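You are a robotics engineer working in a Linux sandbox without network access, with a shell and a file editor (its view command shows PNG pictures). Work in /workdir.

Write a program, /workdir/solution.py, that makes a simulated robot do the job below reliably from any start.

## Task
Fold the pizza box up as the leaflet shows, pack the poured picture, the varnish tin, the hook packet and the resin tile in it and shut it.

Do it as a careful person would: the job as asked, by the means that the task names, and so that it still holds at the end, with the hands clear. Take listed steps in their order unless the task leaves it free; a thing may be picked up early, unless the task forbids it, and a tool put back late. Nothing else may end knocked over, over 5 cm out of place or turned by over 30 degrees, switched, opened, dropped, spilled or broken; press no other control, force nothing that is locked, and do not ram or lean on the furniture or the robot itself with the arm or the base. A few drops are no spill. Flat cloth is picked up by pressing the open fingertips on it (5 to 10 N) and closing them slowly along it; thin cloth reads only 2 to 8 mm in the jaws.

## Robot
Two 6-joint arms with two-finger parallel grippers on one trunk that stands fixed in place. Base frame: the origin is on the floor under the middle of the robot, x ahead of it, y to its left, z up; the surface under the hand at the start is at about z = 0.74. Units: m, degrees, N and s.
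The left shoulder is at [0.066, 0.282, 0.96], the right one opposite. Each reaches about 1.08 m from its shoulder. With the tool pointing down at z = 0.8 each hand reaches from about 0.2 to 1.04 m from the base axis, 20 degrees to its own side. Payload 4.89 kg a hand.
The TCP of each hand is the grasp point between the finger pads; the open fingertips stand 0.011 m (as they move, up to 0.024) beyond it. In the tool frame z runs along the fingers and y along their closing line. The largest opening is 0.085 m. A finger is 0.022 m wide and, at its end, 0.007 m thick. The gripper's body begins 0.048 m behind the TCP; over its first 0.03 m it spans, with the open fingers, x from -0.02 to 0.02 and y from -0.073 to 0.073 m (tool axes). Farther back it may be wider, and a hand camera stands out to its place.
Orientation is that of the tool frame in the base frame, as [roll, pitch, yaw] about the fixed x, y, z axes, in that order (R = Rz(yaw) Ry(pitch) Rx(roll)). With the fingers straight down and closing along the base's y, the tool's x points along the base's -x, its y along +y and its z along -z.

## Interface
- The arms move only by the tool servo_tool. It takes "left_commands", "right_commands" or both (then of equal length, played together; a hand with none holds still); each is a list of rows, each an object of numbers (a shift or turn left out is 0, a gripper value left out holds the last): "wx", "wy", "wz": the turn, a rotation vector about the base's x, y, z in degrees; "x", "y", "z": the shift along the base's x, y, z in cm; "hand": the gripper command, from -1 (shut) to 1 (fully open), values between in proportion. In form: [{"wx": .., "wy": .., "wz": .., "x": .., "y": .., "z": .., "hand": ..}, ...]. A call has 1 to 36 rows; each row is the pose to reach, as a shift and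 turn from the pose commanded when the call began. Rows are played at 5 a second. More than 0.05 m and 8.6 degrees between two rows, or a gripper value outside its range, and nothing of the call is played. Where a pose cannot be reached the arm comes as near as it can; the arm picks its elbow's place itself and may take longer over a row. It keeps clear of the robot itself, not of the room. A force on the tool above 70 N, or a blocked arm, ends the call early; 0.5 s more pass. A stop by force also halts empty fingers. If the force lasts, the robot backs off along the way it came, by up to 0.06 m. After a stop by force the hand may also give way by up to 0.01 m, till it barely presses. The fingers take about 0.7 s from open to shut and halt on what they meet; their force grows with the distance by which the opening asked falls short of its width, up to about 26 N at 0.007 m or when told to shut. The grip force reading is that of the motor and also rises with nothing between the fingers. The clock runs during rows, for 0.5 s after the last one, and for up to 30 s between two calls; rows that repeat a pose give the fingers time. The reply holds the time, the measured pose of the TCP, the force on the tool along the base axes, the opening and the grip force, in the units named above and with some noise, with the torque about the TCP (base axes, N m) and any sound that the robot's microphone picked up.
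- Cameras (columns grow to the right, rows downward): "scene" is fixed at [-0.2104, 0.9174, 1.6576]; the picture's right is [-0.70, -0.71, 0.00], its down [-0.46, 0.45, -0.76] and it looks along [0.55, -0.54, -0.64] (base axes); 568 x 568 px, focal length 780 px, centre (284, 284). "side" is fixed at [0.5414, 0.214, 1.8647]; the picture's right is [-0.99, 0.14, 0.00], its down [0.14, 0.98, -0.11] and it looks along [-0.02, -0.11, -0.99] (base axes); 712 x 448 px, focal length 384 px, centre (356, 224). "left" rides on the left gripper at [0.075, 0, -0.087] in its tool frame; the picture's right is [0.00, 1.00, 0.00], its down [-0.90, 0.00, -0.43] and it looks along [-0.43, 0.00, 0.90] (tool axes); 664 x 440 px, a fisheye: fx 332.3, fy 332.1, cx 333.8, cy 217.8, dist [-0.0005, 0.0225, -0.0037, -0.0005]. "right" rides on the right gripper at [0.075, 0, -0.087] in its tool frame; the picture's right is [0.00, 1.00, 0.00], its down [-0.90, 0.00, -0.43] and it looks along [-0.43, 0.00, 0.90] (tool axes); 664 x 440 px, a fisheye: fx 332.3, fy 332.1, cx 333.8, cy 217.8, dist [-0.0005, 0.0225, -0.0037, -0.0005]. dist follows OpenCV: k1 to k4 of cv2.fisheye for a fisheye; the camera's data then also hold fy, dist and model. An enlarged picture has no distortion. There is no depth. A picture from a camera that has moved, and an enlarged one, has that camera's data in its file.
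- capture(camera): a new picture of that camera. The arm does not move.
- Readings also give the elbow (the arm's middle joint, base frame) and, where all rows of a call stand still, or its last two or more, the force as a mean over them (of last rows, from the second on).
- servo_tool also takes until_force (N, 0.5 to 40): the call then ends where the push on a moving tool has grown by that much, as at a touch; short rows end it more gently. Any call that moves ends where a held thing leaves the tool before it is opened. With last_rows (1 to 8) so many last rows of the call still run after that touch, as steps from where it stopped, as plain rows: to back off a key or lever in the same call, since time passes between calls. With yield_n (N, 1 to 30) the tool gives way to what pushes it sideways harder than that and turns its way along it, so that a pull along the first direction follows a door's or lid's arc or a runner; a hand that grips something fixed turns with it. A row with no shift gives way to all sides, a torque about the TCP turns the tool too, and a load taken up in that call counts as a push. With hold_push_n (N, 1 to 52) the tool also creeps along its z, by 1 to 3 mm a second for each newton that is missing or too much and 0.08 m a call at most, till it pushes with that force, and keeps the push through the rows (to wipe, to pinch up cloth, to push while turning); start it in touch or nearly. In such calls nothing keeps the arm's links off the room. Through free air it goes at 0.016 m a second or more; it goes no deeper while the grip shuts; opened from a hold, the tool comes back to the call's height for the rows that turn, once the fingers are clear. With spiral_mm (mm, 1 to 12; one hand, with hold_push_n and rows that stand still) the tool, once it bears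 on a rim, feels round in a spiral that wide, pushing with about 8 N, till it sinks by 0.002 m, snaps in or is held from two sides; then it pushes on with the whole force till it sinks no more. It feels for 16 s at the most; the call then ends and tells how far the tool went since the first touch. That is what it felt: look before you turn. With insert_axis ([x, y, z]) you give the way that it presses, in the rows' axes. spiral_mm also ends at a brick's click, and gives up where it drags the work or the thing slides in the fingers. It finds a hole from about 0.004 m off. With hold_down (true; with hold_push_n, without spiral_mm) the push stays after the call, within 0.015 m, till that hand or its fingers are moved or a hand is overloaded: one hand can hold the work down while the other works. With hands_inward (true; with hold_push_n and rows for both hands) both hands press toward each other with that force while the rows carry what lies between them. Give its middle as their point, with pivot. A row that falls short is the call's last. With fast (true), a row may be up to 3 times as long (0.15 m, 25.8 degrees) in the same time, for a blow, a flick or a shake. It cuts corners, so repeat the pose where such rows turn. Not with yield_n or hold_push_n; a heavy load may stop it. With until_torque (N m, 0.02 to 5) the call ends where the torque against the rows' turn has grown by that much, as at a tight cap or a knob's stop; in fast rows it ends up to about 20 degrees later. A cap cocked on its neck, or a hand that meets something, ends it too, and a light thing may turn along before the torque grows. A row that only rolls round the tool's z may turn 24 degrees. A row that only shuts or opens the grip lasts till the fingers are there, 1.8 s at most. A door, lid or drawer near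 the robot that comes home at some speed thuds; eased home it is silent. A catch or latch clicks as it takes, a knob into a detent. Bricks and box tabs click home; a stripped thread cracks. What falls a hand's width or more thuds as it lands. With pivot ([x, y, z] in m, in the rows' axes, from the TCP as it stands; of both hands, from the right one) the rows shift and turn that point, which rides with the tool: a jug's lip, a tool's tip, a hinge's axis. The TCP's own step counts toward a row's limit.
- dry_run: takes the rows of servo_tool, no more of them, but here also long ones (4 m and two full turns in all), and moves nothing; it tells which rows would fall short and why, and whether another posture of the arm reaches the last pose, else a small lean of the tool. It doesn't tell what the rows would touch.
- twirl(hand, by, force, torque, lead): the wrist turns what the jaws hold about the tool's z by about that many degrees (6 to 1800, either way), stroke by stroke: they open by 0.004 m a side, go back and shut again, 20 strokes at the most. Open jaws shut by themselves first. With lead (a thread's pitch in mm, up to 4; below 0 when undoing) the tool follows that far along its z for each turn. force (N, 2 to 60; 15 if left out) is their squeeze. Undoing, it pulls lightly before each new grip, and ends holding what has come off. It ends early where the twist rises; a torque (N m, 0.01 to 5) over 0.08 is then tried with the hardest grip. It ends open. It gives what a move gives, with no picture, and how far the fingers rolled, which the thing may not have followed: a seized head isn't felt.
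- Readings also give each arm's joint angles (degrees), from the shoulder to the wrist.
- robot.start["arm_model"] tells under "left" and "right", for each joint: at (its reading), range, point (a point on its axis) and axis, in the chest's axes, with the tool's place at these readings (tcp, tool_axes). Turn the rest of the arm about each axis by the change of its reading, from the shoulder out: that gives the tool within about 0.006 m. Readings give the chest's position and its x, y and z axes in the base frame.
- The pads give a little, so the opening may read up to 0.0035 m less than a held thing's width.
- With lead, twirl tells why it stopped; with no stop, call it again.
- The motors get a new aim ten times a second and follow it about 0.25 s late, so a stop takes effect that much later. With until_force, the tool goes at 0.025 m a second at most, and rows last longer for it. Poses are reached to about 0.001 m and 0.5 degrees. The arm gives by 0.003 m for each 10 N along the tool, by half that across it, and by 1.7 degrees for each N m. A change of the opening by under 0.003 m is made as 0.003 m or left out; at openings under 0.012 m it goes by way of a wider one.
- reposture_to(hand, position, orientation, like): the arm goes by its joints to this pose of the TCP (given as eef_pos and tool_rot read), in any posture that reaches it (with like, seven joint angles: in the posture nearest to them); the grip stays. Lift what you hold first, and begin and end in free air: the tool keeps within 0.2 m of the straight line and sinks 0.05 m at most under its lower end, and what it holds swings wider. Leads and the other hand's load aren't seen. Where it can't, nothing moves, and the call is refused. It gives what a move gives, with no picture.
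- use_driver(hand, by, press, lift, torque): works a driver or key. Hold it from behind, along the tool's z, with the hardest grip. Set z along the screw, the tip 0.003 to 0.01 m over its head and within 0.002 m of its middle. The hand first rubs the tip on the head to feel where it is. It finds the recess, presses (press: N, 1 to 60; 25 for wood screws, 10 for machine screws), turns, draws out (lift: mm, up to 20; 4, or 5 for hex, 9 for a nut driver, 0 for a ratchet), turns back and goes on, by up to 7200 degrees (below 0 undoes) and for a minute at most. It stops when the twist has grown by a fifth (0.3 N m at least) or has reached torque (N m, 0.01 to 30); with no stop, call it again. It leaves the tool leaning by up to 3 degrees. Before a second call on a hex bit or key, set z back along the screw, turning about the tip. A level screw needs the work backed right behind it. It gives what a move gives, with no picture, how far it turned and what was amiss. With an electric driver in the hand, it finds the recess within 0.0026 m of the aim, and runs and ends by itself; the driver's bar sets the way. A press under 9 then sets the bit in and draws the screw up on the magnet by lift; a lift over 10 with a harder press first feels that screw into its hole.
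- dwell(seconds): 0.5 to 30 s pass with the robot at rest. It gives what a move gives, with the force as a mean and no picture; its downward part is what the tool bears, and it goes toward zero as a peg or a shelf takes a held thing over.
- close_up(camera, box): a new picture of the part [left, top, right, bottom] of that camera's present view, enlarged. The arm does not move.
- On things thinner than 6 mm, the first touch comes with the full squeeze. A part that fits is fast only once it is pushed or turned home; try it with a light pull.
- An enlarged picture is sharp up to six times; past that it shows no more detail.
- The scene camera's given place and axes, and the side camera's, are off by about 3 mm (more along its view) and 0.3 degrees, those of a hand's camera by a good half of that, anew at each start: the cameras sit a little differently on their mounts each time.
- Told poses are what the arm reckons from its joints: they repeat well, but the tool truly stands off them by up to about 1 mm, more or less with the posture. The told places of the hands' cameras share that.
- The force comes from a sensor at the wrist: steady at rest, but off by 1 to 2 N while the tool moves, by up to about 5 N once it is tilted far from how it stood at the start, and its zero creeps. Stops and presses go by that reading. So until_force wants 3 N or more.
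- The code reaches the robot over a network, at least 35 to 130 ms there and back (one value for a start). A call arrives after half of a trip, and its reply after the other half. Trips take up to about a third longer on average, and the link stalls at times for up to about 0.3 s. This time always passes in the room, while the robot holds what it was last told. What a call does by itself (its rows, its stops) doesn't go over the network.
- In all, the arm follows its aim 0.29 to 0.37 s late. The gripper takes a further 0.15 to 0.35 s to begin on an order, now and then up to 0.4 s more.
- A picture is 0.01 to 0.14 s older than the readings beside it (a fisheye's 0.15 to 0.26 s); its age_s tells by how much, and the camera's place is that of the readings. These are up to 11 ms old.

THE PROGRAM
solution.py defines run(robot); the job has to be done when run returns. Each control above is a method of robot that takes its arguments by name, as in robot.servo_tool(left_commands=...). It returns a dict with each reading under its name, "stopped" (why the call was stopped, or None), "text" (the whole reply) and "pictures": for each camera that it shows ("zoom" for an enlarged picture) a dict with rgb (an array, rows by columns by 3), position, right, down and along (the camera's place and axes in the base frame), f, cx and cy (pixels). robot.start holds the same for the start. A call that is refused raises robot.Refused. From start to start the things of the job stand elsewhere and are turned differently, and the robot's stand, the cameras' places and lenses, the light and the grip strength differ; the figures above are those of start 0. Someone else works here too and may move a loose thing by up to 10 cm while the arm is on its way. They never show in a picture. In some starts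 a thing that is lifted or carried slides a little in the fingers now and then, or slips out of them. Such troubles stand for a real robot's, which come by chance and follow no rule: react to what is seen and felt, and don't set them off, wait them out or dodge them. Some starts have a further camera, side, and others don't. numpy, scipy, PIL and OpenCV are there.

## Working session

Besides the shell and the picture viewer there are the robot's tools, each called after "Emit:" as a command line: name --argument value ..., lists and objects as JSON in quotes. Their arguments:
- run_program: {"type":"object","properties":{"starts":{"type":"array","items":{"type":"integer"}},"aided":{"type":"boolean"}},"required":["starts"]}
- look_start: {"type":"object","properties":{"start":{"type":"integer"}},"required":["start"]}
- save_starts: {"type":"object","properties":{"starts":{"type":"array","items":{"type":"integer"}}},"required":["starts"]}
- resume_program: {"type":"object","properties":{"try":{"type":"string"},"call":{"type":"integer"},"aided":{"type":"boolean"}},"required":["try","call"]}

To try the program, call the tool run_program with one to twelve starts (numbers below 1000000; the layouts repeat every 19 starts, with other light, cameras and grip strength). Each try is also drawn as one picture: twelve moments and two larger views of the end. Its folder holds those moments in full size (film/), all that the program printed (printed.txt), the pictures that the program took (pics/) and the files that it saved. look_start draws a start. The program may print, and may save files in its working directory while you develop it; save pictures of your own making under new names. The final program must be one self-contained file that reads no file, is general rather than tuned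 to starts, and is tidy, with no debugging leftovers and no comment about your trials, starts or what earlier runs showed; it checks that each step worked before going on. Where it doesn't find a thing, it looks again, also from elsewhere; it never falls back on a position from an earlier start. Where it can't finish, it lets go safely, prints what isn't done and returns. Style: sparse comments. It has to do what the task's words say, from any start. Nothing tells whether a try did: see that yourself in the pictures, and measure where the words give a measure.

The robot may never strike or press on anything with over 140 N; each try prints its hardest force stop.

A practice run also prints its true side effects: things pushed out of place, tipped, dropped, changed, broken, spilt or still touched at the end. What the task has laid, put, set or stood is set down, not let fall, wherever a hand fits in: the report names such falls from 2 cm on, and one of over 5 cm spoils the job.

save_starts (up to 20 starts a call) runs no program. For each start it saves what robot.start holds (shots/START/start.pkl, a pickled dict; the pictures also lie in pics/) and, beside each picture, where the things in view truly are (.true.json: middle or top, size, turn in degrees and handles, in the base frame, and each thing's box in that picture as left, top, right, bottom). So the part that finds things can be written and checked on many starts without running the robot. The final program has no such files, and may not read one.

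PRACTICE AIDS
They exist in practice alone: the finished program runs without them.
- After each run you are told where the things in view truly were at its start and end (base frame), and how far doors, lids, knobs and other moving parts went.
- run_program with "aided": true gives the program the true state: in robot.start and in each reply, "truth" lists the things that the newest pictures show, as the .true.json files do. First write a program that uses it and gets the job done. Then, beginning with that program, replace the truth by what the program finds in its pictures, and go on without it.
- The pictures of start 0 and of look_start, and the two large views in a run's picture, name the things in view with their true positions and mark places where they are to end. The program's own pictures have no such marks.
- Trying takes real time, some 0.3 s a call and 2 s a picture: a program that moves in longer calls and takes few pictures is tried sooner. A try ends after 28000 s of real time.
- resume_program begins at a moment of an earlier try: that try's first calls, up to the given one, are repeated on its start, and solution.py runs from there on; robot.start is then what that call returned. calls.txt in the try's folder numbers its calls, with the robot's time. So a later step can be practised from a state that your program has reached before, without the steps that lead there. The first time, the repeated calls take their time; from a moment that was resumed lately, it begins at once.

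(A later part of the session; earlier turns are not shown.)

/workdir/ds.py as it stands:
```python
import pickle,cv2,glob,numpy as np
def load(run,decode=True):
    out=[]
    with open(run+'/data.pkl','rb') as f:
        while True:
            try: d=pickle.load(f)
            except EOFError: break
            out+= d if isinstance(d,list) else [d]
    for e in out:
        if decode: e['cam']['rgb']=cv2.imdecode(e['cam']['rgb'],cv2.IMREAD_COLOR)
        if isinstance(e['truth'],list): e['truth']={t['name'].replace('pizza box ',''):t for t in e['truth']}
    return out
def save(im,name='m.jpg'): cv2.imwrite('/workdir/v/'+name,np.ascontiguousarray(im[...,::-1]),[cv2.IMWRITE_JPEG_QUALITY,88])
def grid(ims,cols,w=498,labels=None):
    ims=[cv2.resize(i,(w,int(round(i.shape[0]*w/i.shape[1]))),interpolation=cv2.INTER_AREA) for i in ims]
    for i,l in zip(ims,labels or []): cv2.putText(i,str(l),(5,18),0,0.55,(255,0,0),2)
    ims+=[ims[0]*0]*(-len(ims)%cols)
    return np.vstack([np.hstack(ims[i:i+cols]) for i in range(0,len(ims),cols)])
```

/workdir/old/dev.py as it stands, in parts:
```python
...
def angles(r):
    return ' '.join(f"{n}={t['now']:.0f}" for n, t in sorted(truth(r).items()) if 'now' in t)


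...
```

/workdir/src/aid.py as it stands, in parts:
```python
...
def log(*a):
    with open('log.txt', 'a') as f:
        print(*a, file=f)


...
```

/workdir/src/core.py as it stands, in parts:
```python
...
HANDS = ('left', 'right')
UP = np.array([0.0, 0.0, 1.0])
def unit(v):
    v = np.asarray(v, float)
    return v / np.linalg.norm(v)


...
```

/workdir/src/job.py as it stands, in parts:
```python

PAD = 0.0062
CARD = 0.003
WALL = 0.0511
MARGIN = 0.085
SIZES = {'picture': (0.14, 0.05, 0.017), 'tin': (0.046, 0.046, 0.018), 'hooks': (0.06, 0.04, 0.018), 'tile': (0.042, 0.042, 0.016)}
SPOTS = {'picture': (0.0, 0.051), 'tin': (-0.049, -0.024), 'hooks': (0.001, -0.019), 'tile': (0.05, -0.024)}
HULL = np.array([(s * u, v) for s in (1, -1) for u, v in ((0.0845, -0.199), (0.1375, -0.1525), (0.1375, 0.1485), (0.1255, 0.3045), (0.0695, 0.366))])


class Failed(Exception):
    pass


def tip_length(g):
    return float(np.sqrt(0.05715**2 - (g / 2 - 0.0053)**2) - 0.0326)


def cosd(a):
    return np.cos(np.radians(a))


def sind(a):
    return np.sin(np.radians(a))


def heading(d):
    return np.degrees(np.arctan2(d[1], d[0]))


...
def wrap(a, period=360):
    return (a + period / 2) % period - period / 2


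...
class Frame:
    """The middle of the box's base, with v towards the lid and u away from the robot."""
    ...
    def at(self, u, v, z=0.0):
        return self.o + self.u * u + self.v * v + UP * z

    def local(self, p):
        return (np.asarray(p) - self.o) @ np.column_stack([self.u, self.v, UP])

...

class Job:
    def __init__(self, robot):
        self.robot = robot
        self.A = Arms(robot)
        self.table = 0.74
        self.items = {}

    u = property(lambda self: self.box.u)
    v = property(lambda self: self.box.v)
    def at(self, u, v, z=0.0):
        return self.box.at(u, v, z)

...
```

View /workdir/v/m.jpg

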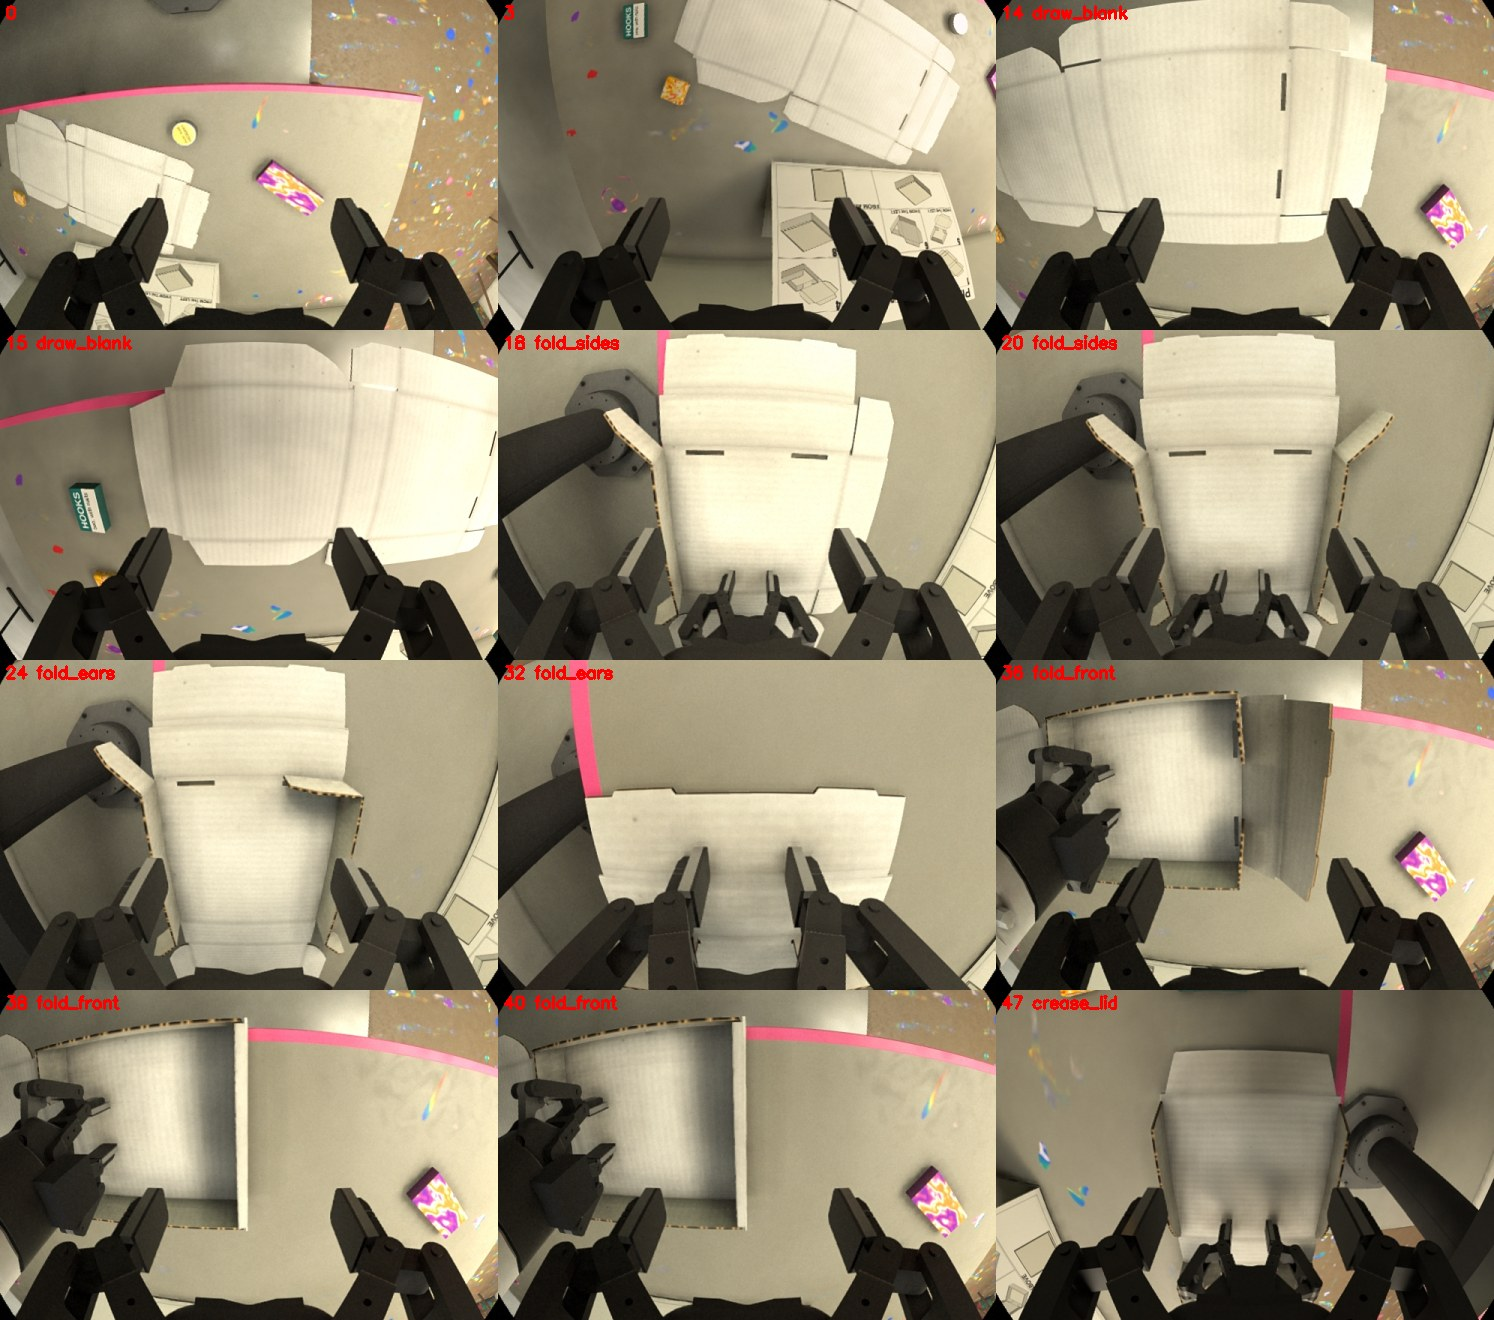

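View /workdir/v/m2.jpg

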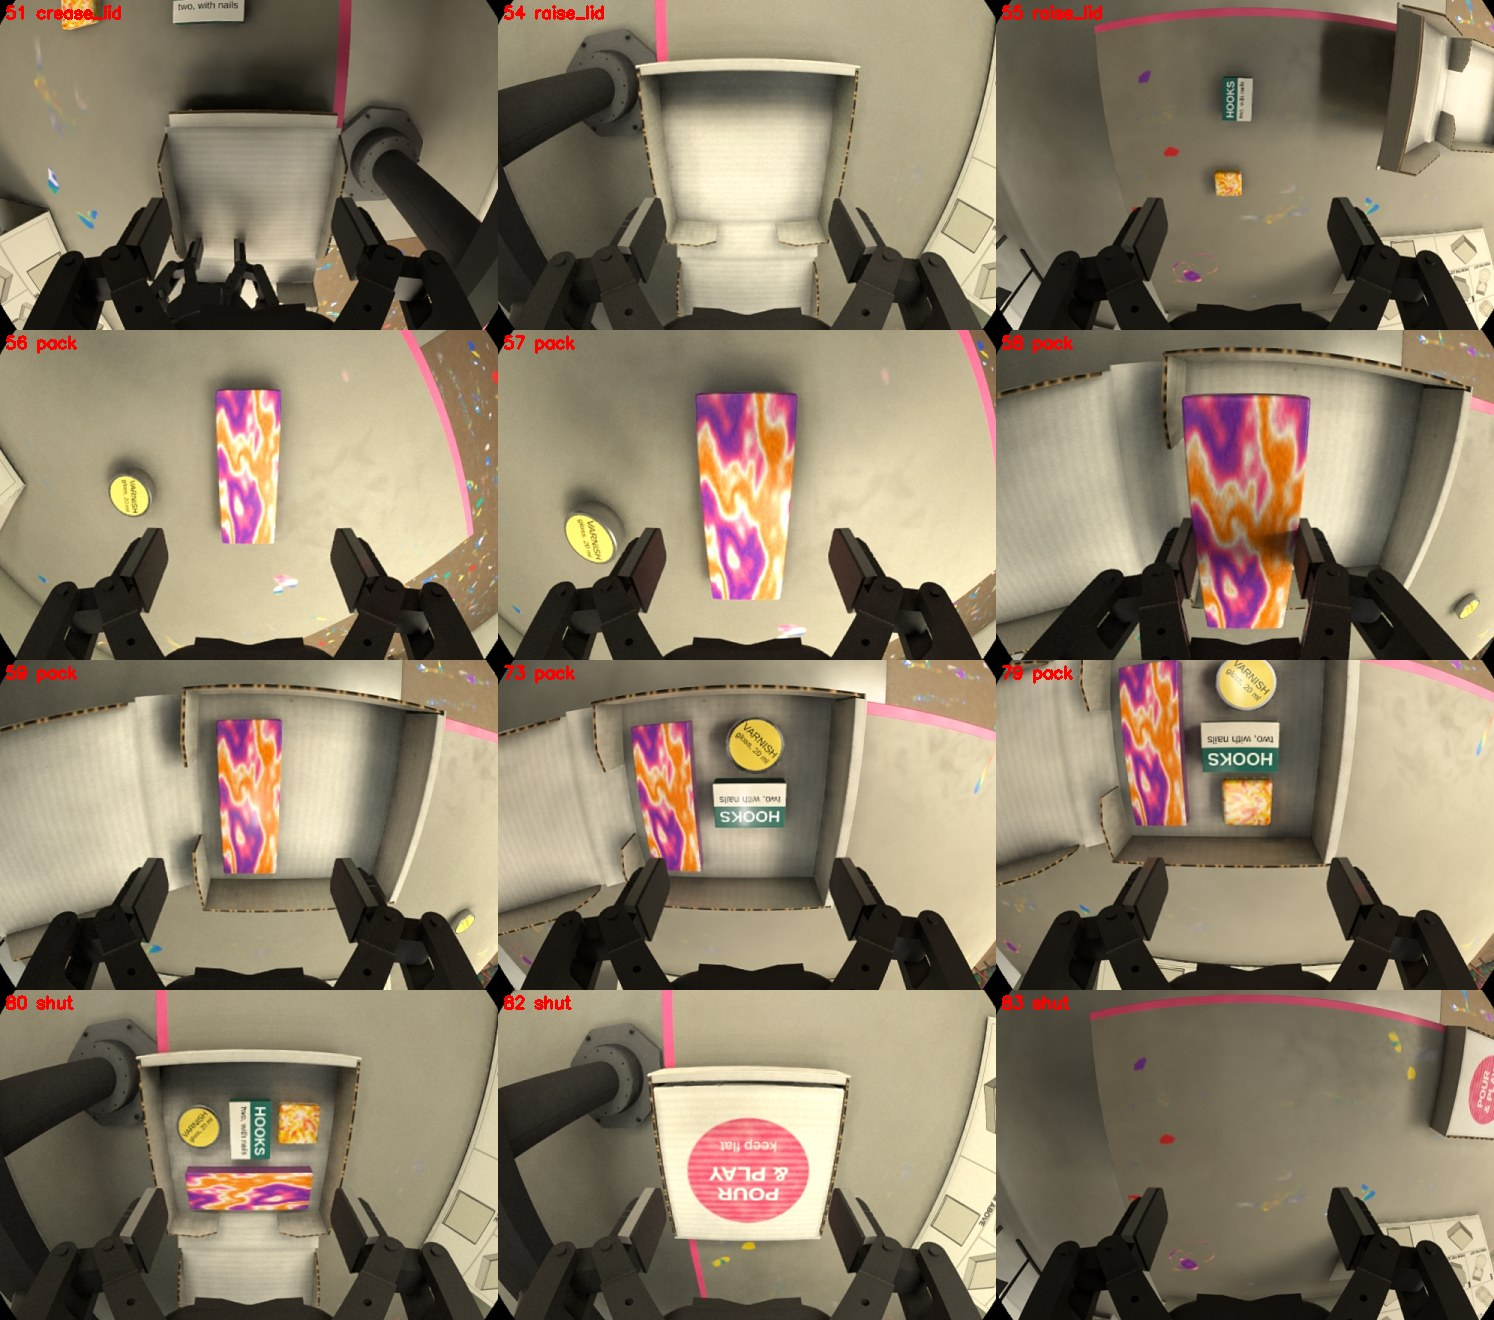

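```bash
cd /workdir && python3 -c "
from ds import *
ims=[];lab=[]
for s in (8,21,30,34):
    D=load(f'runs/035_start{s}')
    sel=[]
    def first(st,tag='box',k=0,hi=True):
        L=[e for e in D if e['stage']==st and e['tag']==tag and (e['cam']['position'][2]>0.9)==hi]
        return L[min(k,len(L)-1)] if L else D[0]
    for e in (D[0],first('draw_blank'),first('fold_sides',k=2),first('fold_front',k=3),first('crease_lid',k=2),first('shut')):
        ims.append(e['cam']['rgb']);lab.append(f\"{s} {e['stage']} {e['hand']}\")
save(grid(ims,4,390,lab),'m.jpg')
"
```

```text
(no output)
```

View /workdir/v/m.jpg

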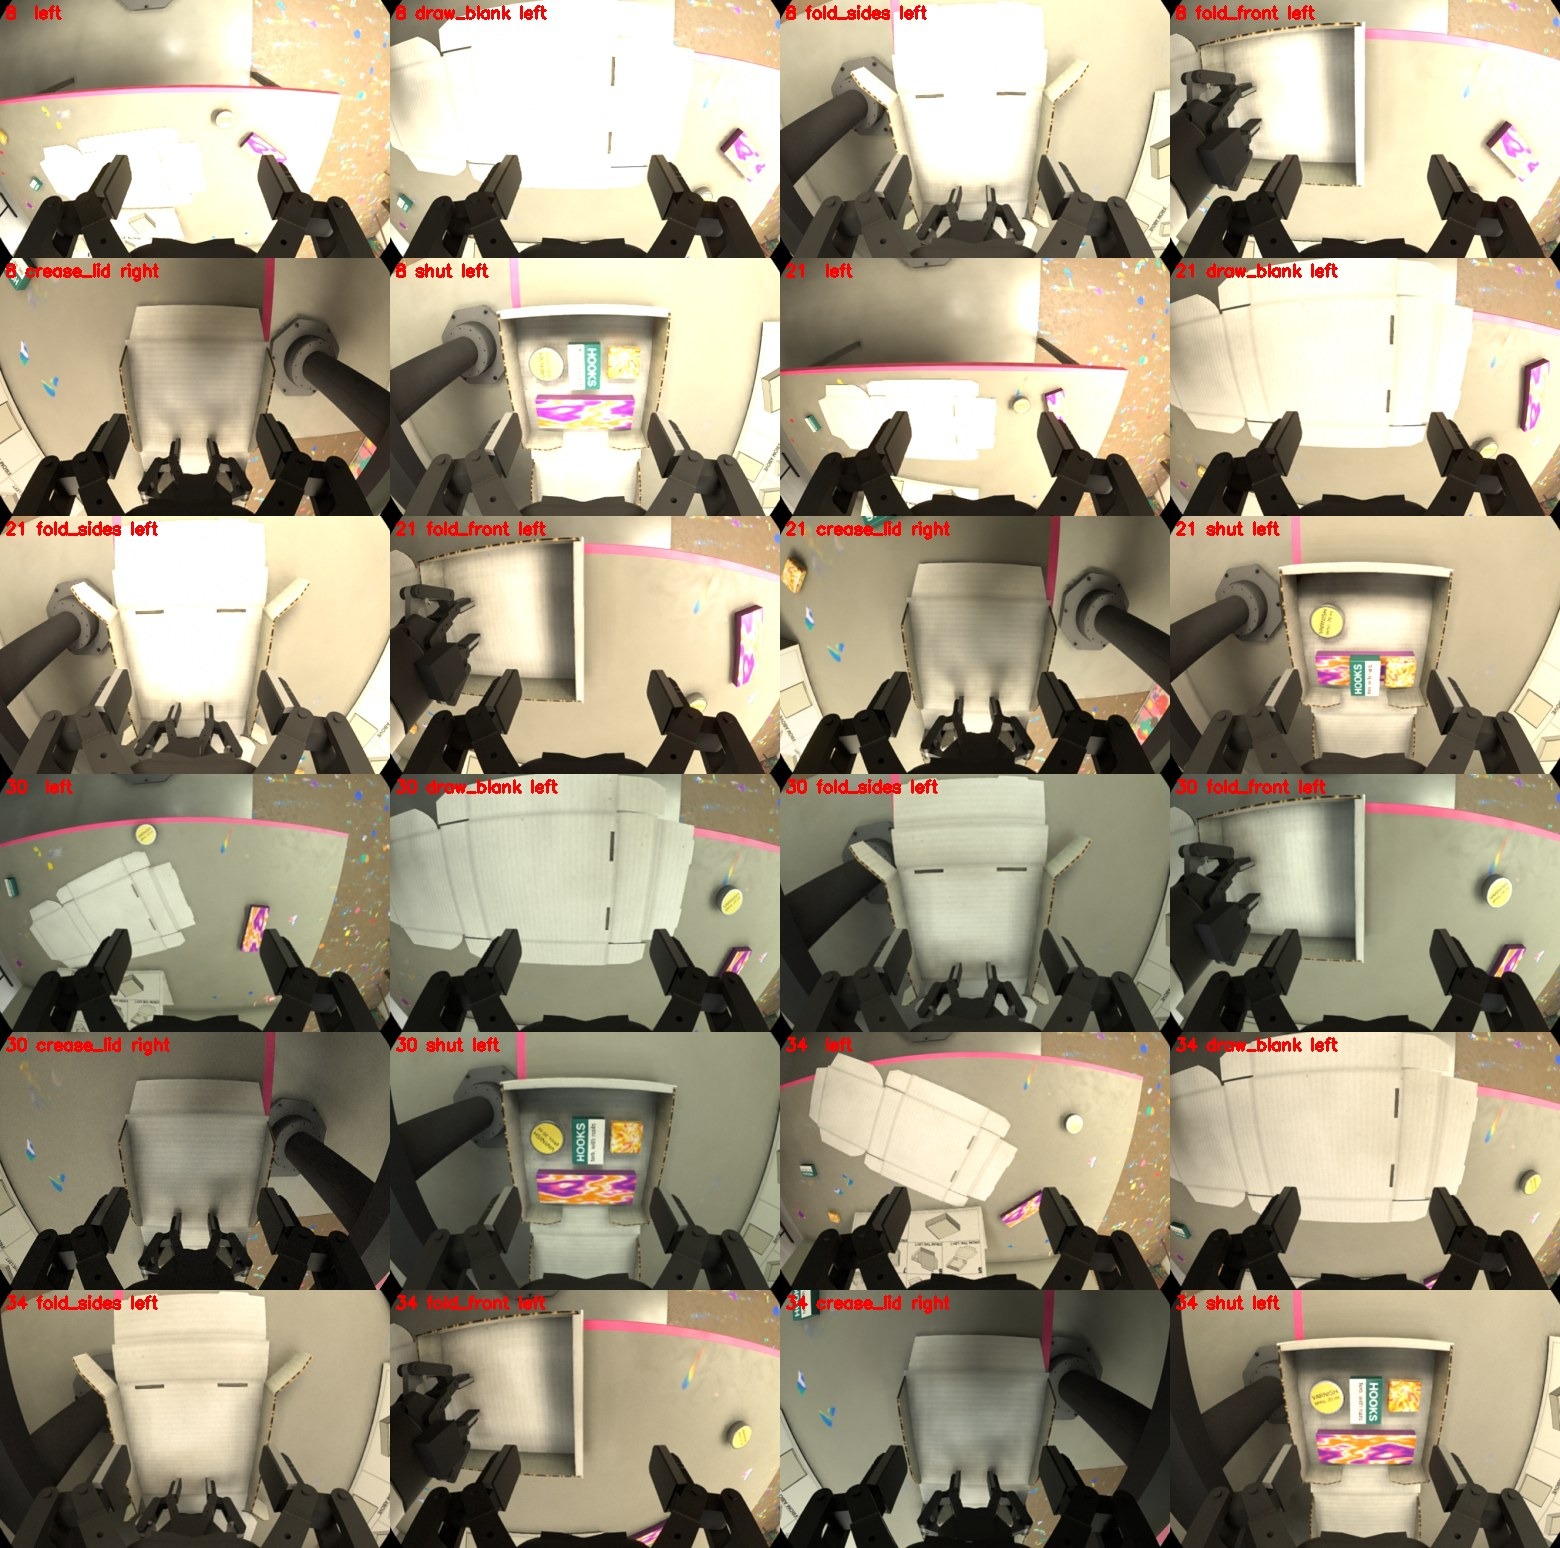

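```bash
cd /workdir
cat > src/see.py <<'E'


CARD = 0.003
ENDS = (-1, 1)


def mirrored(half):
    return list(half) + [(-u, v) for u, v in reversed(half)]


def blank():
    """The panels lying flat, by name: parent, a point of the crease, the way out from it, outline."""
    panels = {'base': (None, (0, 0), (0, 1), mirrored([(0.0915, -0.0965), (0.0915, 0.0965)]))}
    tabs = [(0.0875, -0.1513), (0.0845, -0.196), (0.066, -0.196), (0.064, -0.199), (0.035, -0.199), (0.033, -0.196)]
    for name, parent, half in (('front', 'base', [(0.0915, -0.0965), (0.0915, -0.1446)]),
                               ('top', 'front', [(0.0875, -0.1446), (0.0875, -0.1513)]), ('inner', 'top', tabs),
                               ('back', 'base', [(0.09, 0.0965), (0.09, 0.1446)]),
                               ('lid', 'back', [(0.087, 0.1446), (0.087, 0.3277)]),
                               ('flap', 'lid', [(0.081, 0.3277), (0.0695, 0.366)])):
        panels[name] = (parent, (0, half[0][1]), (0, np.sign(half[0][1])), mirrored(half))
    wing = [(0.087, 0.151), (0.102, 0.158), (0.119, 0.18), (0.1255, 0.194), (0.1255, 0.3045), (0.087, 0.3195)]
    for s in ENDS:
        turned = lambda outline: [(s * u, v) for u, v in outline]
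        panels['side', s] = ('base', (s * 0.0915, 0), (s, 0), turned([(0.0915, -0.0932), (0.1375, -0.0932), (0.1375, 0.0932), (0.0915, 0.0932)]))
        for e, corner, end in ((-1, -0.133, -0.1525), (1, 0.13, 0.1485)):
            ear = [(0.0935, e * 0.0932), (0.0935, end), (0.1255, end), (0.1355, corner), (0.1355, e * 0.0932)]
            panels['ear', s, e] = (('side', s), (0, e * 0.0932), (0, e), turned(ear))
        panels['wing', s] = ('lid', (s * 0.087, 0), (s, 0), turned(wing))
    return panels


PANELS = blank()


def along(a, b, gap=0.005):
    """Points on the line from a to b, its direction and the normal to its right, for each point."""
    a, b = np.array(a, float), np.array(b, float)
    n = max(1, int(np.linalg.norm(b - a) / gap))
    t = unit(b - a)
    return [((*(a + (b - a) * (i + 0.5) / n), 0), (*t, 0), (t[1], -t[0], 0)) for i in range(n)]


def around(outline, gap=0.005):
    """The same for a closed outline, with the normals pointing outward."""
    outline = list(outline)
    if cv2.contourArea(np.float32(outline), True) < 0:
        outline.reverse()
    return np.array([q for a, b in zip(outline, outline[1:] + outline[:1]) for q in along(a, b, gap)])


def cut_edges(name):
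    q = around(PANELS[name][3])
    for other, (parent, point, way, _) in PANELS.items():
        if name in (other, parent):
            q = q[np.abs((q[:, 0, :2] - point) @ way) > 0.001]
    return q


CUTS = {name: cut_edges(name) for name in PANELS}
SLOTS = np.concatenate([around([(s * 0.033, -0.093), (s * 0.066, -0.093), (s * 0.066, -0.089), (s * 0.033, -0.089)], 0.0025) for s in ENDS])
CREST = np.array(along((-0.08, -0.1431), (0.08, -0.1431)) + along((0.08, -0.1528), (-0.08, -0.1528)))


def placed(box, angles):
    """Axes and origin of each panel's middle plane in the base frame."""
    out = {None: (np.column_stack([box.u, box.v, UP]), box.at(0, 0, CARD / 2))}
    for name, (parent, point, way, _) in PANELS.items():
        (R, o), a = out[parent], angles.get(name, 0)
        d, point = np.array([*way, 0.0]), np.array([*point, 0.0])
        turn = np.eye(3) + (cosd(a) - 1) * (np.outer(d, d) + np.outer(UP, UP)) + sind(a) * (np.outer(UP, d) - np.outer(d, UP))
        out[name] = (R @ turn, o + R @ (point - turn @ point))
    del out[None]
    return out


def hull(p, R, g, own):
    """Balls that cover a gripper: their middles and radii."""
    y = g / 2
    balls = [(0, s * b, c, r) for s in ENDS for b, c, r in ((y + 0.004, tip_length(g) - 0.006, 0.014), (y + 0.008, -0.005, 0.017), (y + 0.016, -0.025, 0.02),
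                                                            (0.6 * y + 0.026, -0.045, 0.022), (0.3 * y + 0.01, -0.05, 0.02), (0.04, -0.07, 0.024))]
    balls += [(0, 0, -0.095, 0.04)]
    if not own:
        balls += [(0.075, 0, -0.09, 0.04), (-0.04, 0, -0.09, 0.03)] + [(0, 0, -z, 0.055) for z in (0.13, 0.18, 0.23, 0.28)]
    balls = np.array(balls)
    return p + balls[:, :3] @ R.T, balls[:, 3]


class Shot:
    """A picture with its camera and the grippers that may be in its way."""

    def __init__(self, name, cam, hands):
        self.name, self.told, self.rgb = name, cam, cam['rgb']
        self.mount(np.zeros(6))
        self.balls = [hull(*pose, h == name) for h, pose in hands.items()]
        rgb = self.rgb.astype(np.float32)
        self.light = cv2.GaussianBlur(np.log(rgb @ np.float32([0, 0.3, 0.7]) + 12), (0, 0), 0.8)
        self.colour = cv2.GaussianBlur(np.log(rgb + 20), (0, 0), 0.8)

    def mount(self, error):
        """Correct the camera's place by a shift and a turn in its own axes."""
        axes = np.column_stack([self.told[k] for k in ('right', 'down', 'along')])
        self.eye = np.asarray(self.told['position']) + axes @ error[:3]
        self.axes = axes @ Rot.from_rotvec(error[3:]).as_matrix()

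    def project(self, P):
        cam = self.told
        x, y, z = np.moveaxis((P - self.eye) @ self.axes, -1, 0)
        if cam.get('model') == 'fisheye':
            r = np.maximum(np.hypot(x, y), 1e-9)
            t = np.arctan2(r, z)
            s = np.where(t < 1.2, t * np.polyval(list(cam['dist'])[::-1] + [1], t * t) / r, 1e4)
        else:
            s = 1 / np.maximum(z, 1e-4)
        return np.stack([cam['cx'] - 0.5 + cam['f'] * x * s, cam['cy'] - 0.5 + cam.get('fy', cam['f']) * y * s], -1)

    def sees(self, P):
        q, (h, w) = self.project(P), self.rgb.shape[:2]
        ok = (q > 4).all(-1) & (q[..., 0] < w - 5) & (q[..., 1] < h - 5)
        ray = P - self.eye
        far = np.linalg.norm(ray, axis=-1)
        ray = ray / far[..., None]
        if self.told.get('model') == 'fisheye':
            ok &= ray @ self.axes[:, 2] > 0.47
        for middles, radii in self.balls:
            for c, r in zip(middles - self.eye, radii):
                t = ray @ c
                ok &= (c @ c - t * t > r * r) | (t < 0) | (t > far + r)
        return ok

    def sample(self, image, q):
        q = q.astype(np.float32)
        return cv2.remap(image, q[..., 0], q[..., 1], cv2.INTER_LINEAR, borderMode=cv2.BORDER_REPLICATE)

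    def across(self, P, T, D):
        """Where edges lie in the picture, and their normals there, turned towards D."""
        q = self.project(P)
        t = self.project(P + T * 1e-4) - q
        n = t[:, ::-1] * [1, -1] / np.maximum(np.linalg.norm(t, axis=1, keepdims=True), 1e-9)
        return q, n * np.sign(((self.project(P + D * 1e-4) - q) * n).sum(1, keepdims=True) + 1e-12)

    def contrast(self, q, n, signed, reach, colour=False):
        """The fall of light across each edge, in steps of half a pixel out to reach on both sides."""
        steps = np.arange(-reach - 0.5, reach + 0.6, 0.5)[:, None]
        line = q[:, None] + n[:, None] * steps
        beside = n[:, None, ::-1] * [1, -1]
        profile = np.mean([self.sample(self.colour if colour else self.light, line + beside * k) for k in (-3, -1.5, 0, 1.5, 3)], 0)
        fall = profile[:, :-2] - profile[:, 2:]
        if colour:
            return np.linalg.norm(fall, axis=-1)
        return np.where(signed[:, None], np.maximum(fall, 0), np.abs(fall))


def strength(contrast):
    return contrast**2 / (contrast**2 + 0.03**2)


def hidden(eye, P, places):
    """Which points lie behind a panel."""
    out = np.zeros(len(P), bool)
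    for name, (R, o) in places.items():
        e, q = (eye - o) @ R, (P - o) @ R
        behind = q[:, 2] * np.sign(e[2]) < -CARD / 2 - 0.0008
        hit = e[:2] + (q[:, :2] - e[:2]) * (e[2] / np.where(behind, e[2] - q[:, 2], 1))[:, None]
        rim = BOUNDS[name]
        out |= behind & (hit @ rim[:, 2, :2].T < (rim[:, 0] * rim[:, 2]).sum(1) + 0.002).all(1)
    return out


BOUNDS = {name: around(cv2.convexHull(np.float32(p[3]))[:, 0], 1) for name, p in PANELS.items()}


class Edges:
    """The box's edges that a picture should show, kept in their panels' own axes."""

    def __init__(self, shot, box, angles, names=PANELS):
        places, parts = placed(box, angles), []
        for name in names:
            R, o = places[name]
            eye = (shot.eye - o) @ R
            face = UP * np.sign(eye[2]) * CARD / 2
            p, t, m = CUTS[name].transpose(1, 0, 2)
            view = np.cross(eye - p, t)
            rim = (((eye - p) * m).sum(1) > 0.3 * np.linalg.norm(view, axis=1))
            dark = np.where(rim[:, None], -face * 1000, m)
            parts += [(name, p + face, t, dark, rim | (R[2, 2] > 0.95)), (name, (p - face)[rim], t[rim], -dark[rim], True)]
            if name == 'base' and angles.get('inner', 0) < 45:
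                parts.append((name, SLOTS[:, 0] + face, SLOTS[:, 1], -SLOTS[:, 2], True))
            if name == 'top' and angles.get('inner', 0) > 45:
                parts.append((name, CREST[:, 0] + face, CREST[:, 1], -CREST[:, 2], False))
        self.shot, self.names = shot, list(PANELS)
        self.panel = np.concatenate([np.full(len(q[1]), self.names.index(q[0])) for q in parts])
        self.local = np.concatenate([np.stack(q[1:4], 1) for q in parts])
        self.signed = np.concatenate([np.broadcast_to(q[4], len(q[1])) for q in parts])
        P, T, _ = self.world(places)
        ray = (P - shot.eye) / np.linalg.norm(P - shot.eye, axis=1, keepdims=True)
        keep = shot.sees(P) & ~hidden(shot.eye, P, places) & (np.abs((ray * T).sum(1)) < 0.9)
        self.panel, self.local, self.signed = self.panel[keep], self.local[keep], self.signed[keep]
        self.q, self.n = shot.across(*self.world(places))

    def world(self, places):
        R, o = (np.array([places[name][k] for name in self.names])[self.panel] for k in (0, 1))
        P, T, D = np.einsum('nij,nkj->kni', R, self.local)
        return P + o, T, D

    def shift(self, places):
        return ((self.shot.project(self.world(places)[0]) - self.q) * self.n).sum(1)

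    def contrast(self, reach):
        if not len(self.q):
            return np.zeros((0, int(4 * reach + 1)))
        return self.shot.contrast(self.q, self.n, self.signed, reach)


def peaks(contrast):
    """Offset in pixels and weight of the best edge on each profile."""
    i = np.clip(contrast.argmax(1), 1, contrast.shape[1] - 2)
    a, b, c = (contrast[np.arange(len(i)), i + k] for k in (-1, 0, 1))
    fine = np.clip((a - c) / np.minimum(2 * (a - 2 * b + c), -1e-9), -1, 1)
    return (i + fine - contrast.shape[1] // 2) / 2, strength(b) * (b >= np.maximum(a, c))


def solve(J, offset, weight, x, spread):
    """A robust step that explains the offsets, with x held near zero by its spread."""
    step = np.zeros(len(x))
    for scale in (3, 1.5, 1, 1):
        w = 0.2 * weight / (1 + ((offset - J @ step) / scale)**2)**2
        step = np.linalg.solve(J.T @ (J * w[:, None]) + np.diag(spread**-2.0), J.T @ (w * offset) - x / spread**2)
    return step
E
cat > t_lib.py <<'E'
import sys,glob,time,numpy as np,cv2
from ds import *
src=open('src/core.py').read()+open('src/base.py').read()+open('src/see.py').read()
exec(src)
def true_frame(T, table=0.74):
    c = np.array(T['pizza box']['centre']); yaw = T['pizza box']['yaw'] + 90
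    for n in ('lid flap', 'lid', 'inner wall'):
        if n in T and T[n]['pivot'][2] < 0.745:
            d = (np.array(T[n]['pivot']) - c) * (1 if n != 'inner wall' else -1)
            if abs(wrap(heading(d) - yaw)) < 0.7:
                yaw = heading(d); break
    return Frame([c[0], c[1], table], yaw)
def true_angles(T,box):
    a={}
    for n,t in T.items():
        if 'now' not in t: continue
        s=int(np.sign(box.local(t['centre'])[0]))
        k={'front wall':'front','wall top':'top','inner wall':'inner','back wall':'back','lid':'lid','lid flap':'flap'}.get(n)
        if k is None: k=('side',s) if 'side' in n else ('wing',s) if 'wing' in n else ('ear',s,-1 if 'front' in n else 1)
        a[k]=t['now']
    return a
def shot_of(e): return Shot(e['hand'],e['cam'],{h:(e['p'][h],e['R'][h],e['g'][h]) for h in HANDS})
def draw(shot,box,angles,k=2,mask=False):
    im=cv2.resize(shot.rgb,None,fx=k,fy=k,interpolation=cv2.INTER_CUBIC)
    E=Edges(shot,box,angles)
    for q,n,s in zip(E.q,E.n,E.signed):
        c=(q+0.5)*k-0.5
        cv2.circle(im,tuple(np.int32(c*16)),24,(255,0,0) if s else (0,0,255),-1,cv2.LINE_AA,4)
    return im
E
python3 - <<'E'
s=open('/workdir/src/job.py').read()
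a=s.index('class Failed'); b=s.index('class Job:')
open('/workdir/src/base.py','w').write('\n\nPAD = 0.0062\n'+"SIZES = {'picture': (0.14, 0.05, 0.017), 'tin': (0.046, 0.046, 0.018), 'hooks': (0.06, 0.04, 0.018), 'tile': (0.042, 0.042, 0.016)}\n\n\n"+s[a:b].rstrip()+'\n')
E
cp src/job.py old/job_035.py; cp src/aid.py old/aid_035.py; cp src/core.py old/core_035.py
python3 - <<'E'
from t_lib import *
D=load('runs/035_start25')
ims=[]
for i in (14,24,38,54):
    e=D[i];T=e['truth'];b=true_frame(T);a=true_angles(T,b);print(i,a)
    t=time.time();ims.append(draw(shot_of(e),b,a));print(time.time()-t)
save(grid(ims,2,900))
E
```

```text
14 {'lid': 0.0, 'front': -0.0, ('wing', -1): 0.0, 'top': 0.0, 'flap': 0.0, ('side', -1): -0.0, ('wing', 1): 0.0, 'inner': 0.0, ('ear', -1, -1): -0.0, 'back': 0.0}
0.08117508888244629
24 {'lid': 0.0, 'flap': 0.0, ('wing', 1): 0.0, ('wing', -1): -0.0, 'back': -0.0, ('ear', 1, -1): 85.8, 'front': -0.0, 'top': 0.0, ('ear', -1, -1): -44.6, ('side', -1): 95.5}
0.017342805862426758
38 {'back': 0.0, ('ear', -1, 1): 85.9, ('ear', 1, 1): 85.6, 'top': 76.0, ('side', -1): 90.0, ('side', 1): 90.0, 'inner': 102.9, 'front': 89.6, ('ear', -1, -1): 89.6, ('ear', 1, -1): 89.6}
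0.015072345733642578
54 {'top': 91.6, 'inner': 87.5, 'front': 89.4, ('ear', -1, -1): 89.6, ('ear', 1, -1): 89.6, ('side', -1): 90.0, ('side', 1): 90.0, 'flap': 56.4, ('ear', -1, 1): 85.9, ('ear', 1, 1): 85.6}
0.017992496490478516
```

View /workdir/v/m.jpg

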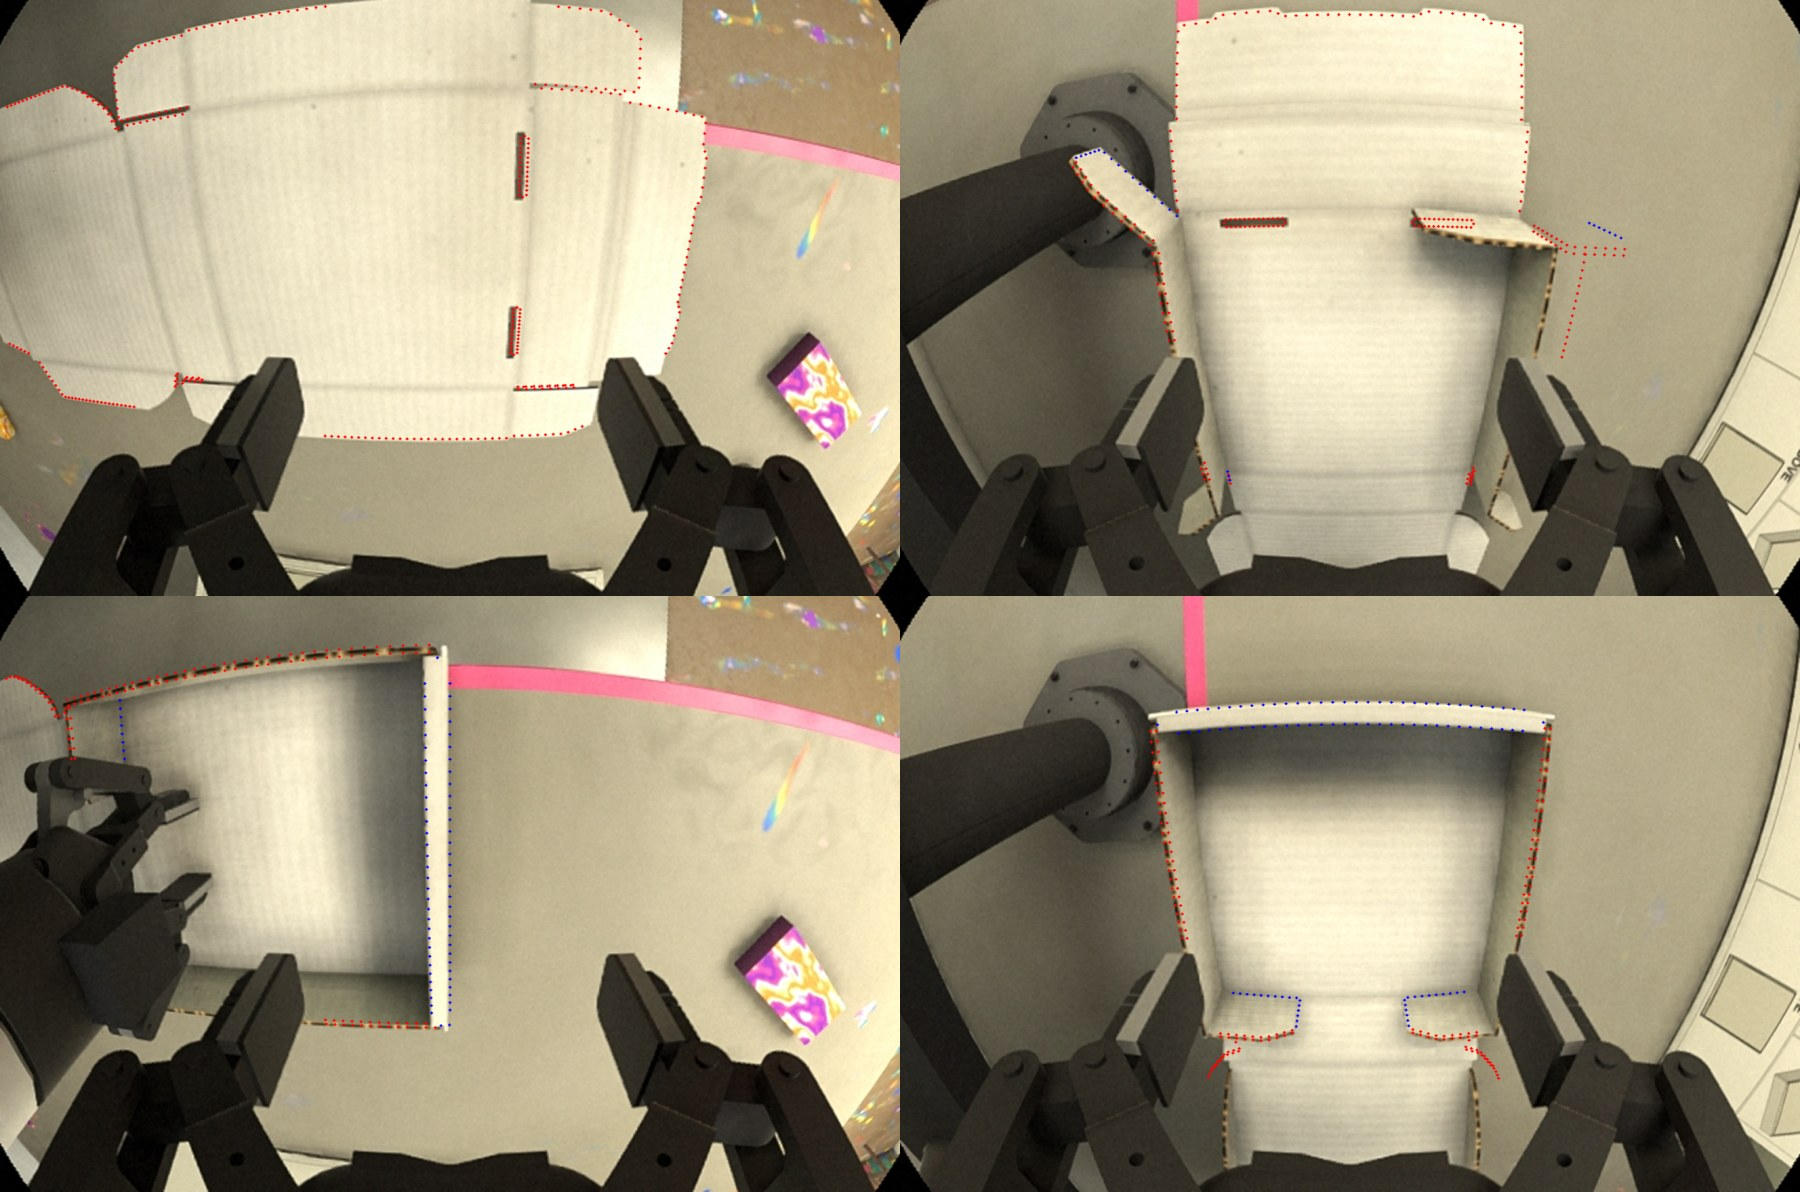

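```bash
cd /workdir && cat >> src/see.py <<'E'


def nudged(box, x):
    return Frame(box.o + [x[0], x[1], 0], box.yaw + x[2])


def agreement(shots, box, angles, names=PANELS):
    """How clearly each expected edge shows."""
    return np.concatenate([strength(Edges(s, box, angles, names).contrast(1).max(1)) for s in shots])


def slide(shots, box, angles, names):
    """The best place for the box within a finger's width or so."""
    grid = np.mgrid[-0.015:0.015:21j, -0.015:0.015:21j, -5:5:15j].reshape(3, -1).T
    score = -20 * (grid**2 @ [1e3, 1e3, 0.004])
    for s in shots:
        edges = Edges(s, box, angles, names)
        if len(edges.q):
            J = np.array([edges.shift(placed(nudged(box, d), angles)) / d.max() for d in np.diag([1e-3, 1e-3, 0.1])])
            table = cv2.dilate(strength(edges.contrast(45)), np.ones((1, 5)))
            table[:, [0, -1]] = 0
            score += table[np.arange(len(table)), np.clip(np.rint(grid @ J * 2) + 90, 0, 180).astype(int)].sum(1)
    return nudged(box, grid[score.argmax()])


def borne(name):
    """A panel and all that hang on it."""
    return [name] + [n for child, p in PANELS.items() if p[0] == name for n in borne(child)]


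def swing(shots, box, angles, name, low, high):
    """The angle at which a panel's edges show best."""
    tried = np.arange(low, high + 0.1, 1 if name in ('front', 'back', 'lid') else 2)
    return tried[np.argmax([(agreement(shots, box, {**angles, name: a}, borne(name)) - 0.4).sum() for a in tried])]


def refine(shots, box, angles, loose, mounts=None):
    """Fit the box's place and the loose angles; given mounts, fill in the hand cameras' errors too."""
    spread = np.array([0.02, 0.02, 5] + [3] * len(loose) + ([0.0012] * 3 + [0.002] * 3) * 2 * (mounts is not None))

    def state(x):
        if mounts is not None:
            mounts.update(zip(HANDS, x[-12:].reshape(2, 6)))
            for s in shots:
                s.mount(mounts[s.name])
        return nudged(box, x), {**angles, **{n: angles.get(n, 0) + d for n, d in zip(loose, x[3:])}}
    x = np.zeros(len(spread))
    for reach in (5, 3.5, 2.5, 2):
        now = state(x)
        edges = [Edges(s, *now) for s in shots]
        offset, weight = peaks(np.concatenate([e.contrast(reach) for e in edges]))
        J = []
        for d in np.diag(spread * 0.01):
            places = placed(*state(x + d))
            J.append(np.concatenate([e.shift(places) for e in edges]) / d.max())
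        x += solve(np.array(J).T, offset, weight, x, spread)
    return state(x)


class Plan:
    """The pictures laid out on a level plane, as a map with x down its rows."""

    def __init__(self, shots, low, high, z, cell):
        self.low, self.cell = np.array(low[:2]), cell
        x, y = np.mgrid[low[0]:high[0]:cell, low[1]:high[1]:cell]
        self.points = np.stack([x, y, np.full_like(x, z)], -1)
        self.views = []
        for s in shots:
            seen = cv2.erode(np.float32(s.sees(self.points[::3, ::3])), np.ones((2, 2)))
            seen = cv2.resize(seen, x.shape[::-1]) / np.float32(np.linalg.norm(self.points - s.eye, axis=-1))**4
            self.views.append((s, s.project(self.points), seen))

    def mean(self, read):
        total = sum(seen for _, _, seen in self.views) + 1e-3
        return sum(read(s, q) * (seen / total)[..., None] for s, q, seen in self.views)

    def edges(self, colour=False):
        """The direction in which the light falls, and the same without its sign."""
        def read(s, q):
            image = np.atleast_3d(cv2.GaussianBlur(s.sample(s.colour if colour else s.light, q), (0, 0), 0.7))
            g = -(np.gradient(image, axis=0) + 1j * np.gradient(image, axis=1))
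            square = (g * g).sum(-1)
            g, square = g[..., 0] / np.sqrt(np.abs(square) + 0.03**2), square / (np.abs(square) + (0.06 if colour else 0.03)**2)
            return np.float32(np.stack([g.real, g.imag, square.real, square.imag], -1))
        return cv2.GaussianBlur(self.mean(read), (0, 0), 0.8)

    def match(self, field, points, values):
        """For every cell, the mean product of the values with the field at the points' offsets."""
        cells = np.rint(points / self.cell).astype(int)
        r = np.abs(cells).max(0)
        stamp = np.zeros((*(2 * r + 1), field.shape[2]), np.float32)
        np.add.at(stamp, tuple((cells + r).T), values / len(points))
        return cv2.matchTemplate(cv2.copyMakeBorder(field, r[0], r[0], r[1], r[1], cv2.BORDER_CONSTANT), stamp, cv2.TM_CCORR)


def edge_values(normals, signed):
    n = normals[:, 0] + 1j * normals[:, 1]
    n /= np.abs(n)
    return np.column_stack([n.real * signed, n.imag * signed, (n * n).real * ~signed, (n * n).imag * ~signed])


def search_box(shots, low, high, table, angles, yaws):
    """The likeliest place of the box, from its level edges on the table and at the height of its walls."""
    levels = [(z, Plan(shots, low, high, table + z, 0.003)) for z in (CARD, 0.048)]
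    fields = [plan.edges() for _, plan in levels]
    best = (-np.inf, None)
    for yaw in yaws:
        parts = []
        for name, (R, o) in placed(Frame([0, 0, 0], yaw), angles).items():
            q = {'base': SLOTS * [[1], [1], [-1]], 'top': CREST}.get(name, CUTS[name])
            if len(q) and (name != 'base' or angles.get('inner', 0) < 45) and (name != 'top' or angles.get('inner', 0) > 45):
                P, T, M = (q @ R.T).transpose(1, 0, 2)
                flat = R[2, 2] > 0.95 and name != 'top'
                values = edge_values(M if flat else np.cross(T, UP) + 1e-9, np.full(len(q), flat))
                parts.append(np.column_stack([P + o, values])[np.abs(T[:, 2]) < 0.2])
        parts, score = np.concatenate(parts), 0
        for (z, plan), field in zip(levels, fields):
            on = parts[np.abs(parts[:, 2] - z) < 0.005]
            if len(on):
                score = score + plan.match(field, on[:, :2], on[:, 3:]) * len(on)
        if score.max() > best[0]:
            best = (score.max(), Frame([*plan.points.reshape(-1, 3)[score.argmax(), :2], table], yaw))
    return best[1]
E
cat > t_find.py <<'E'
from t_lib import *
for run in sorted(glob.glob('runs/03[2-5]_*')):
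    try: D=load(run)
    except Exception as x: continue
    S=[e for e in D if e['tag']=='survey'][:4]
    if not S: continue
    T={}
    for e in S: T.update(e['truth'])
    b0=true_frame(T); shots=[shot_of(e) for e in S]
    t=time.time(); b=search_box(shots,(0.3,-0.7),(1.15,0.7),0.74,{},np.arange(0,360,3)); t1=time.time()-t
    c=slide(shots,b,{},PANELS); c,_=refine(shots,c,{},[])
    ag=agreement(shots,c,{})
    print(run[5:],len(S),'coarse',np.round(b0.local(b.o)[:2]*1000),round(wrap(b.yaw-b0.yaw),1),'fine',np.round(b0.local(c.o)[:2]*1000,1),round(wrap(c.yaw-b0.yaw),2),'ag %.2f n %d'%(ag.mean(),len(ag)),'t %.1f %.1f'%(t1,time.time()-t-t1))
E
python3 t_find.py
```

```text
033_start0 4 coarse [ 1. -1.] 1.0 fine [1.9 1.7] -0.11 ag 0.92 n 1470 t 3.9 0.2
033_start10 4 coarse [-1.  1.] 1.4 fine [2.  0.9] -0.02 ag 0.75 n 1470 t 3.9 0.2
033_start12 4 coarse [-1. -2.] 1.0 fine [0.1 1.1] 0.06 ag 0.70 n 1488 t 3.8 0.2
033_start3 4 coarse [1. 4.] -0.5 fine [0.9 1.6] 0.02 ag 0.87 n 1710 t 3.7 0.3
034_start0 4 coarse [ 1. -1.] 1.0 fine [1.8 1.8] -0.1 ag 0.91 n 1469 t 3.9 0.2
034_start10 4 coarse [-1.  1.] 1.4 fine [2.  0.9] -0.02 ag 0.75 n 1468 t 4.0 0.2
035_start21 4 coarse [-1.  1.] -0.3 fine [-1.2  2.3] -0.09 ag 0.68 n 1622 t 3.8 0.2
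035_start23 4 coarse [1. 2.] 0.4 fine [-1.6  1.8] -0.31 ag 0.84 n 1712 t 3.7 0.2
035_start25 4 coarse [0. 3.] -1.2 fine [-1.2  2.4] -0.05 ag 0.88 n 1612 t 3.6 0.2
035_start28 4 coarse [-1. -3.] 0.7 fine [ 0.8 -2.2] -0.2 ag 0.84 n 1464 t 3.6 0.2
035_start30 4 coarse [-3.  1.] 1.2 fine [-3.9  1.7] -0.16 ag 0.87 n 1810 t 3.3 0.2
035_start32 4 coarse [ 1. -1.] -0.9 fine [-0.9 -0.1] 0.32 ag 0.80 n 1866 t 3.4 0.2
035_start34 4 coarse [-0.  1.] -1.0 fine [0.5 3.1] -0.04 ag 0.77 n 1628 t 3.6 0.2
035_start8 4 coarse [-3.  1.] 0.6 fine [-2.9  3.2] 0.18 ag 0.63 n 1844 t 3.6 0.2
```

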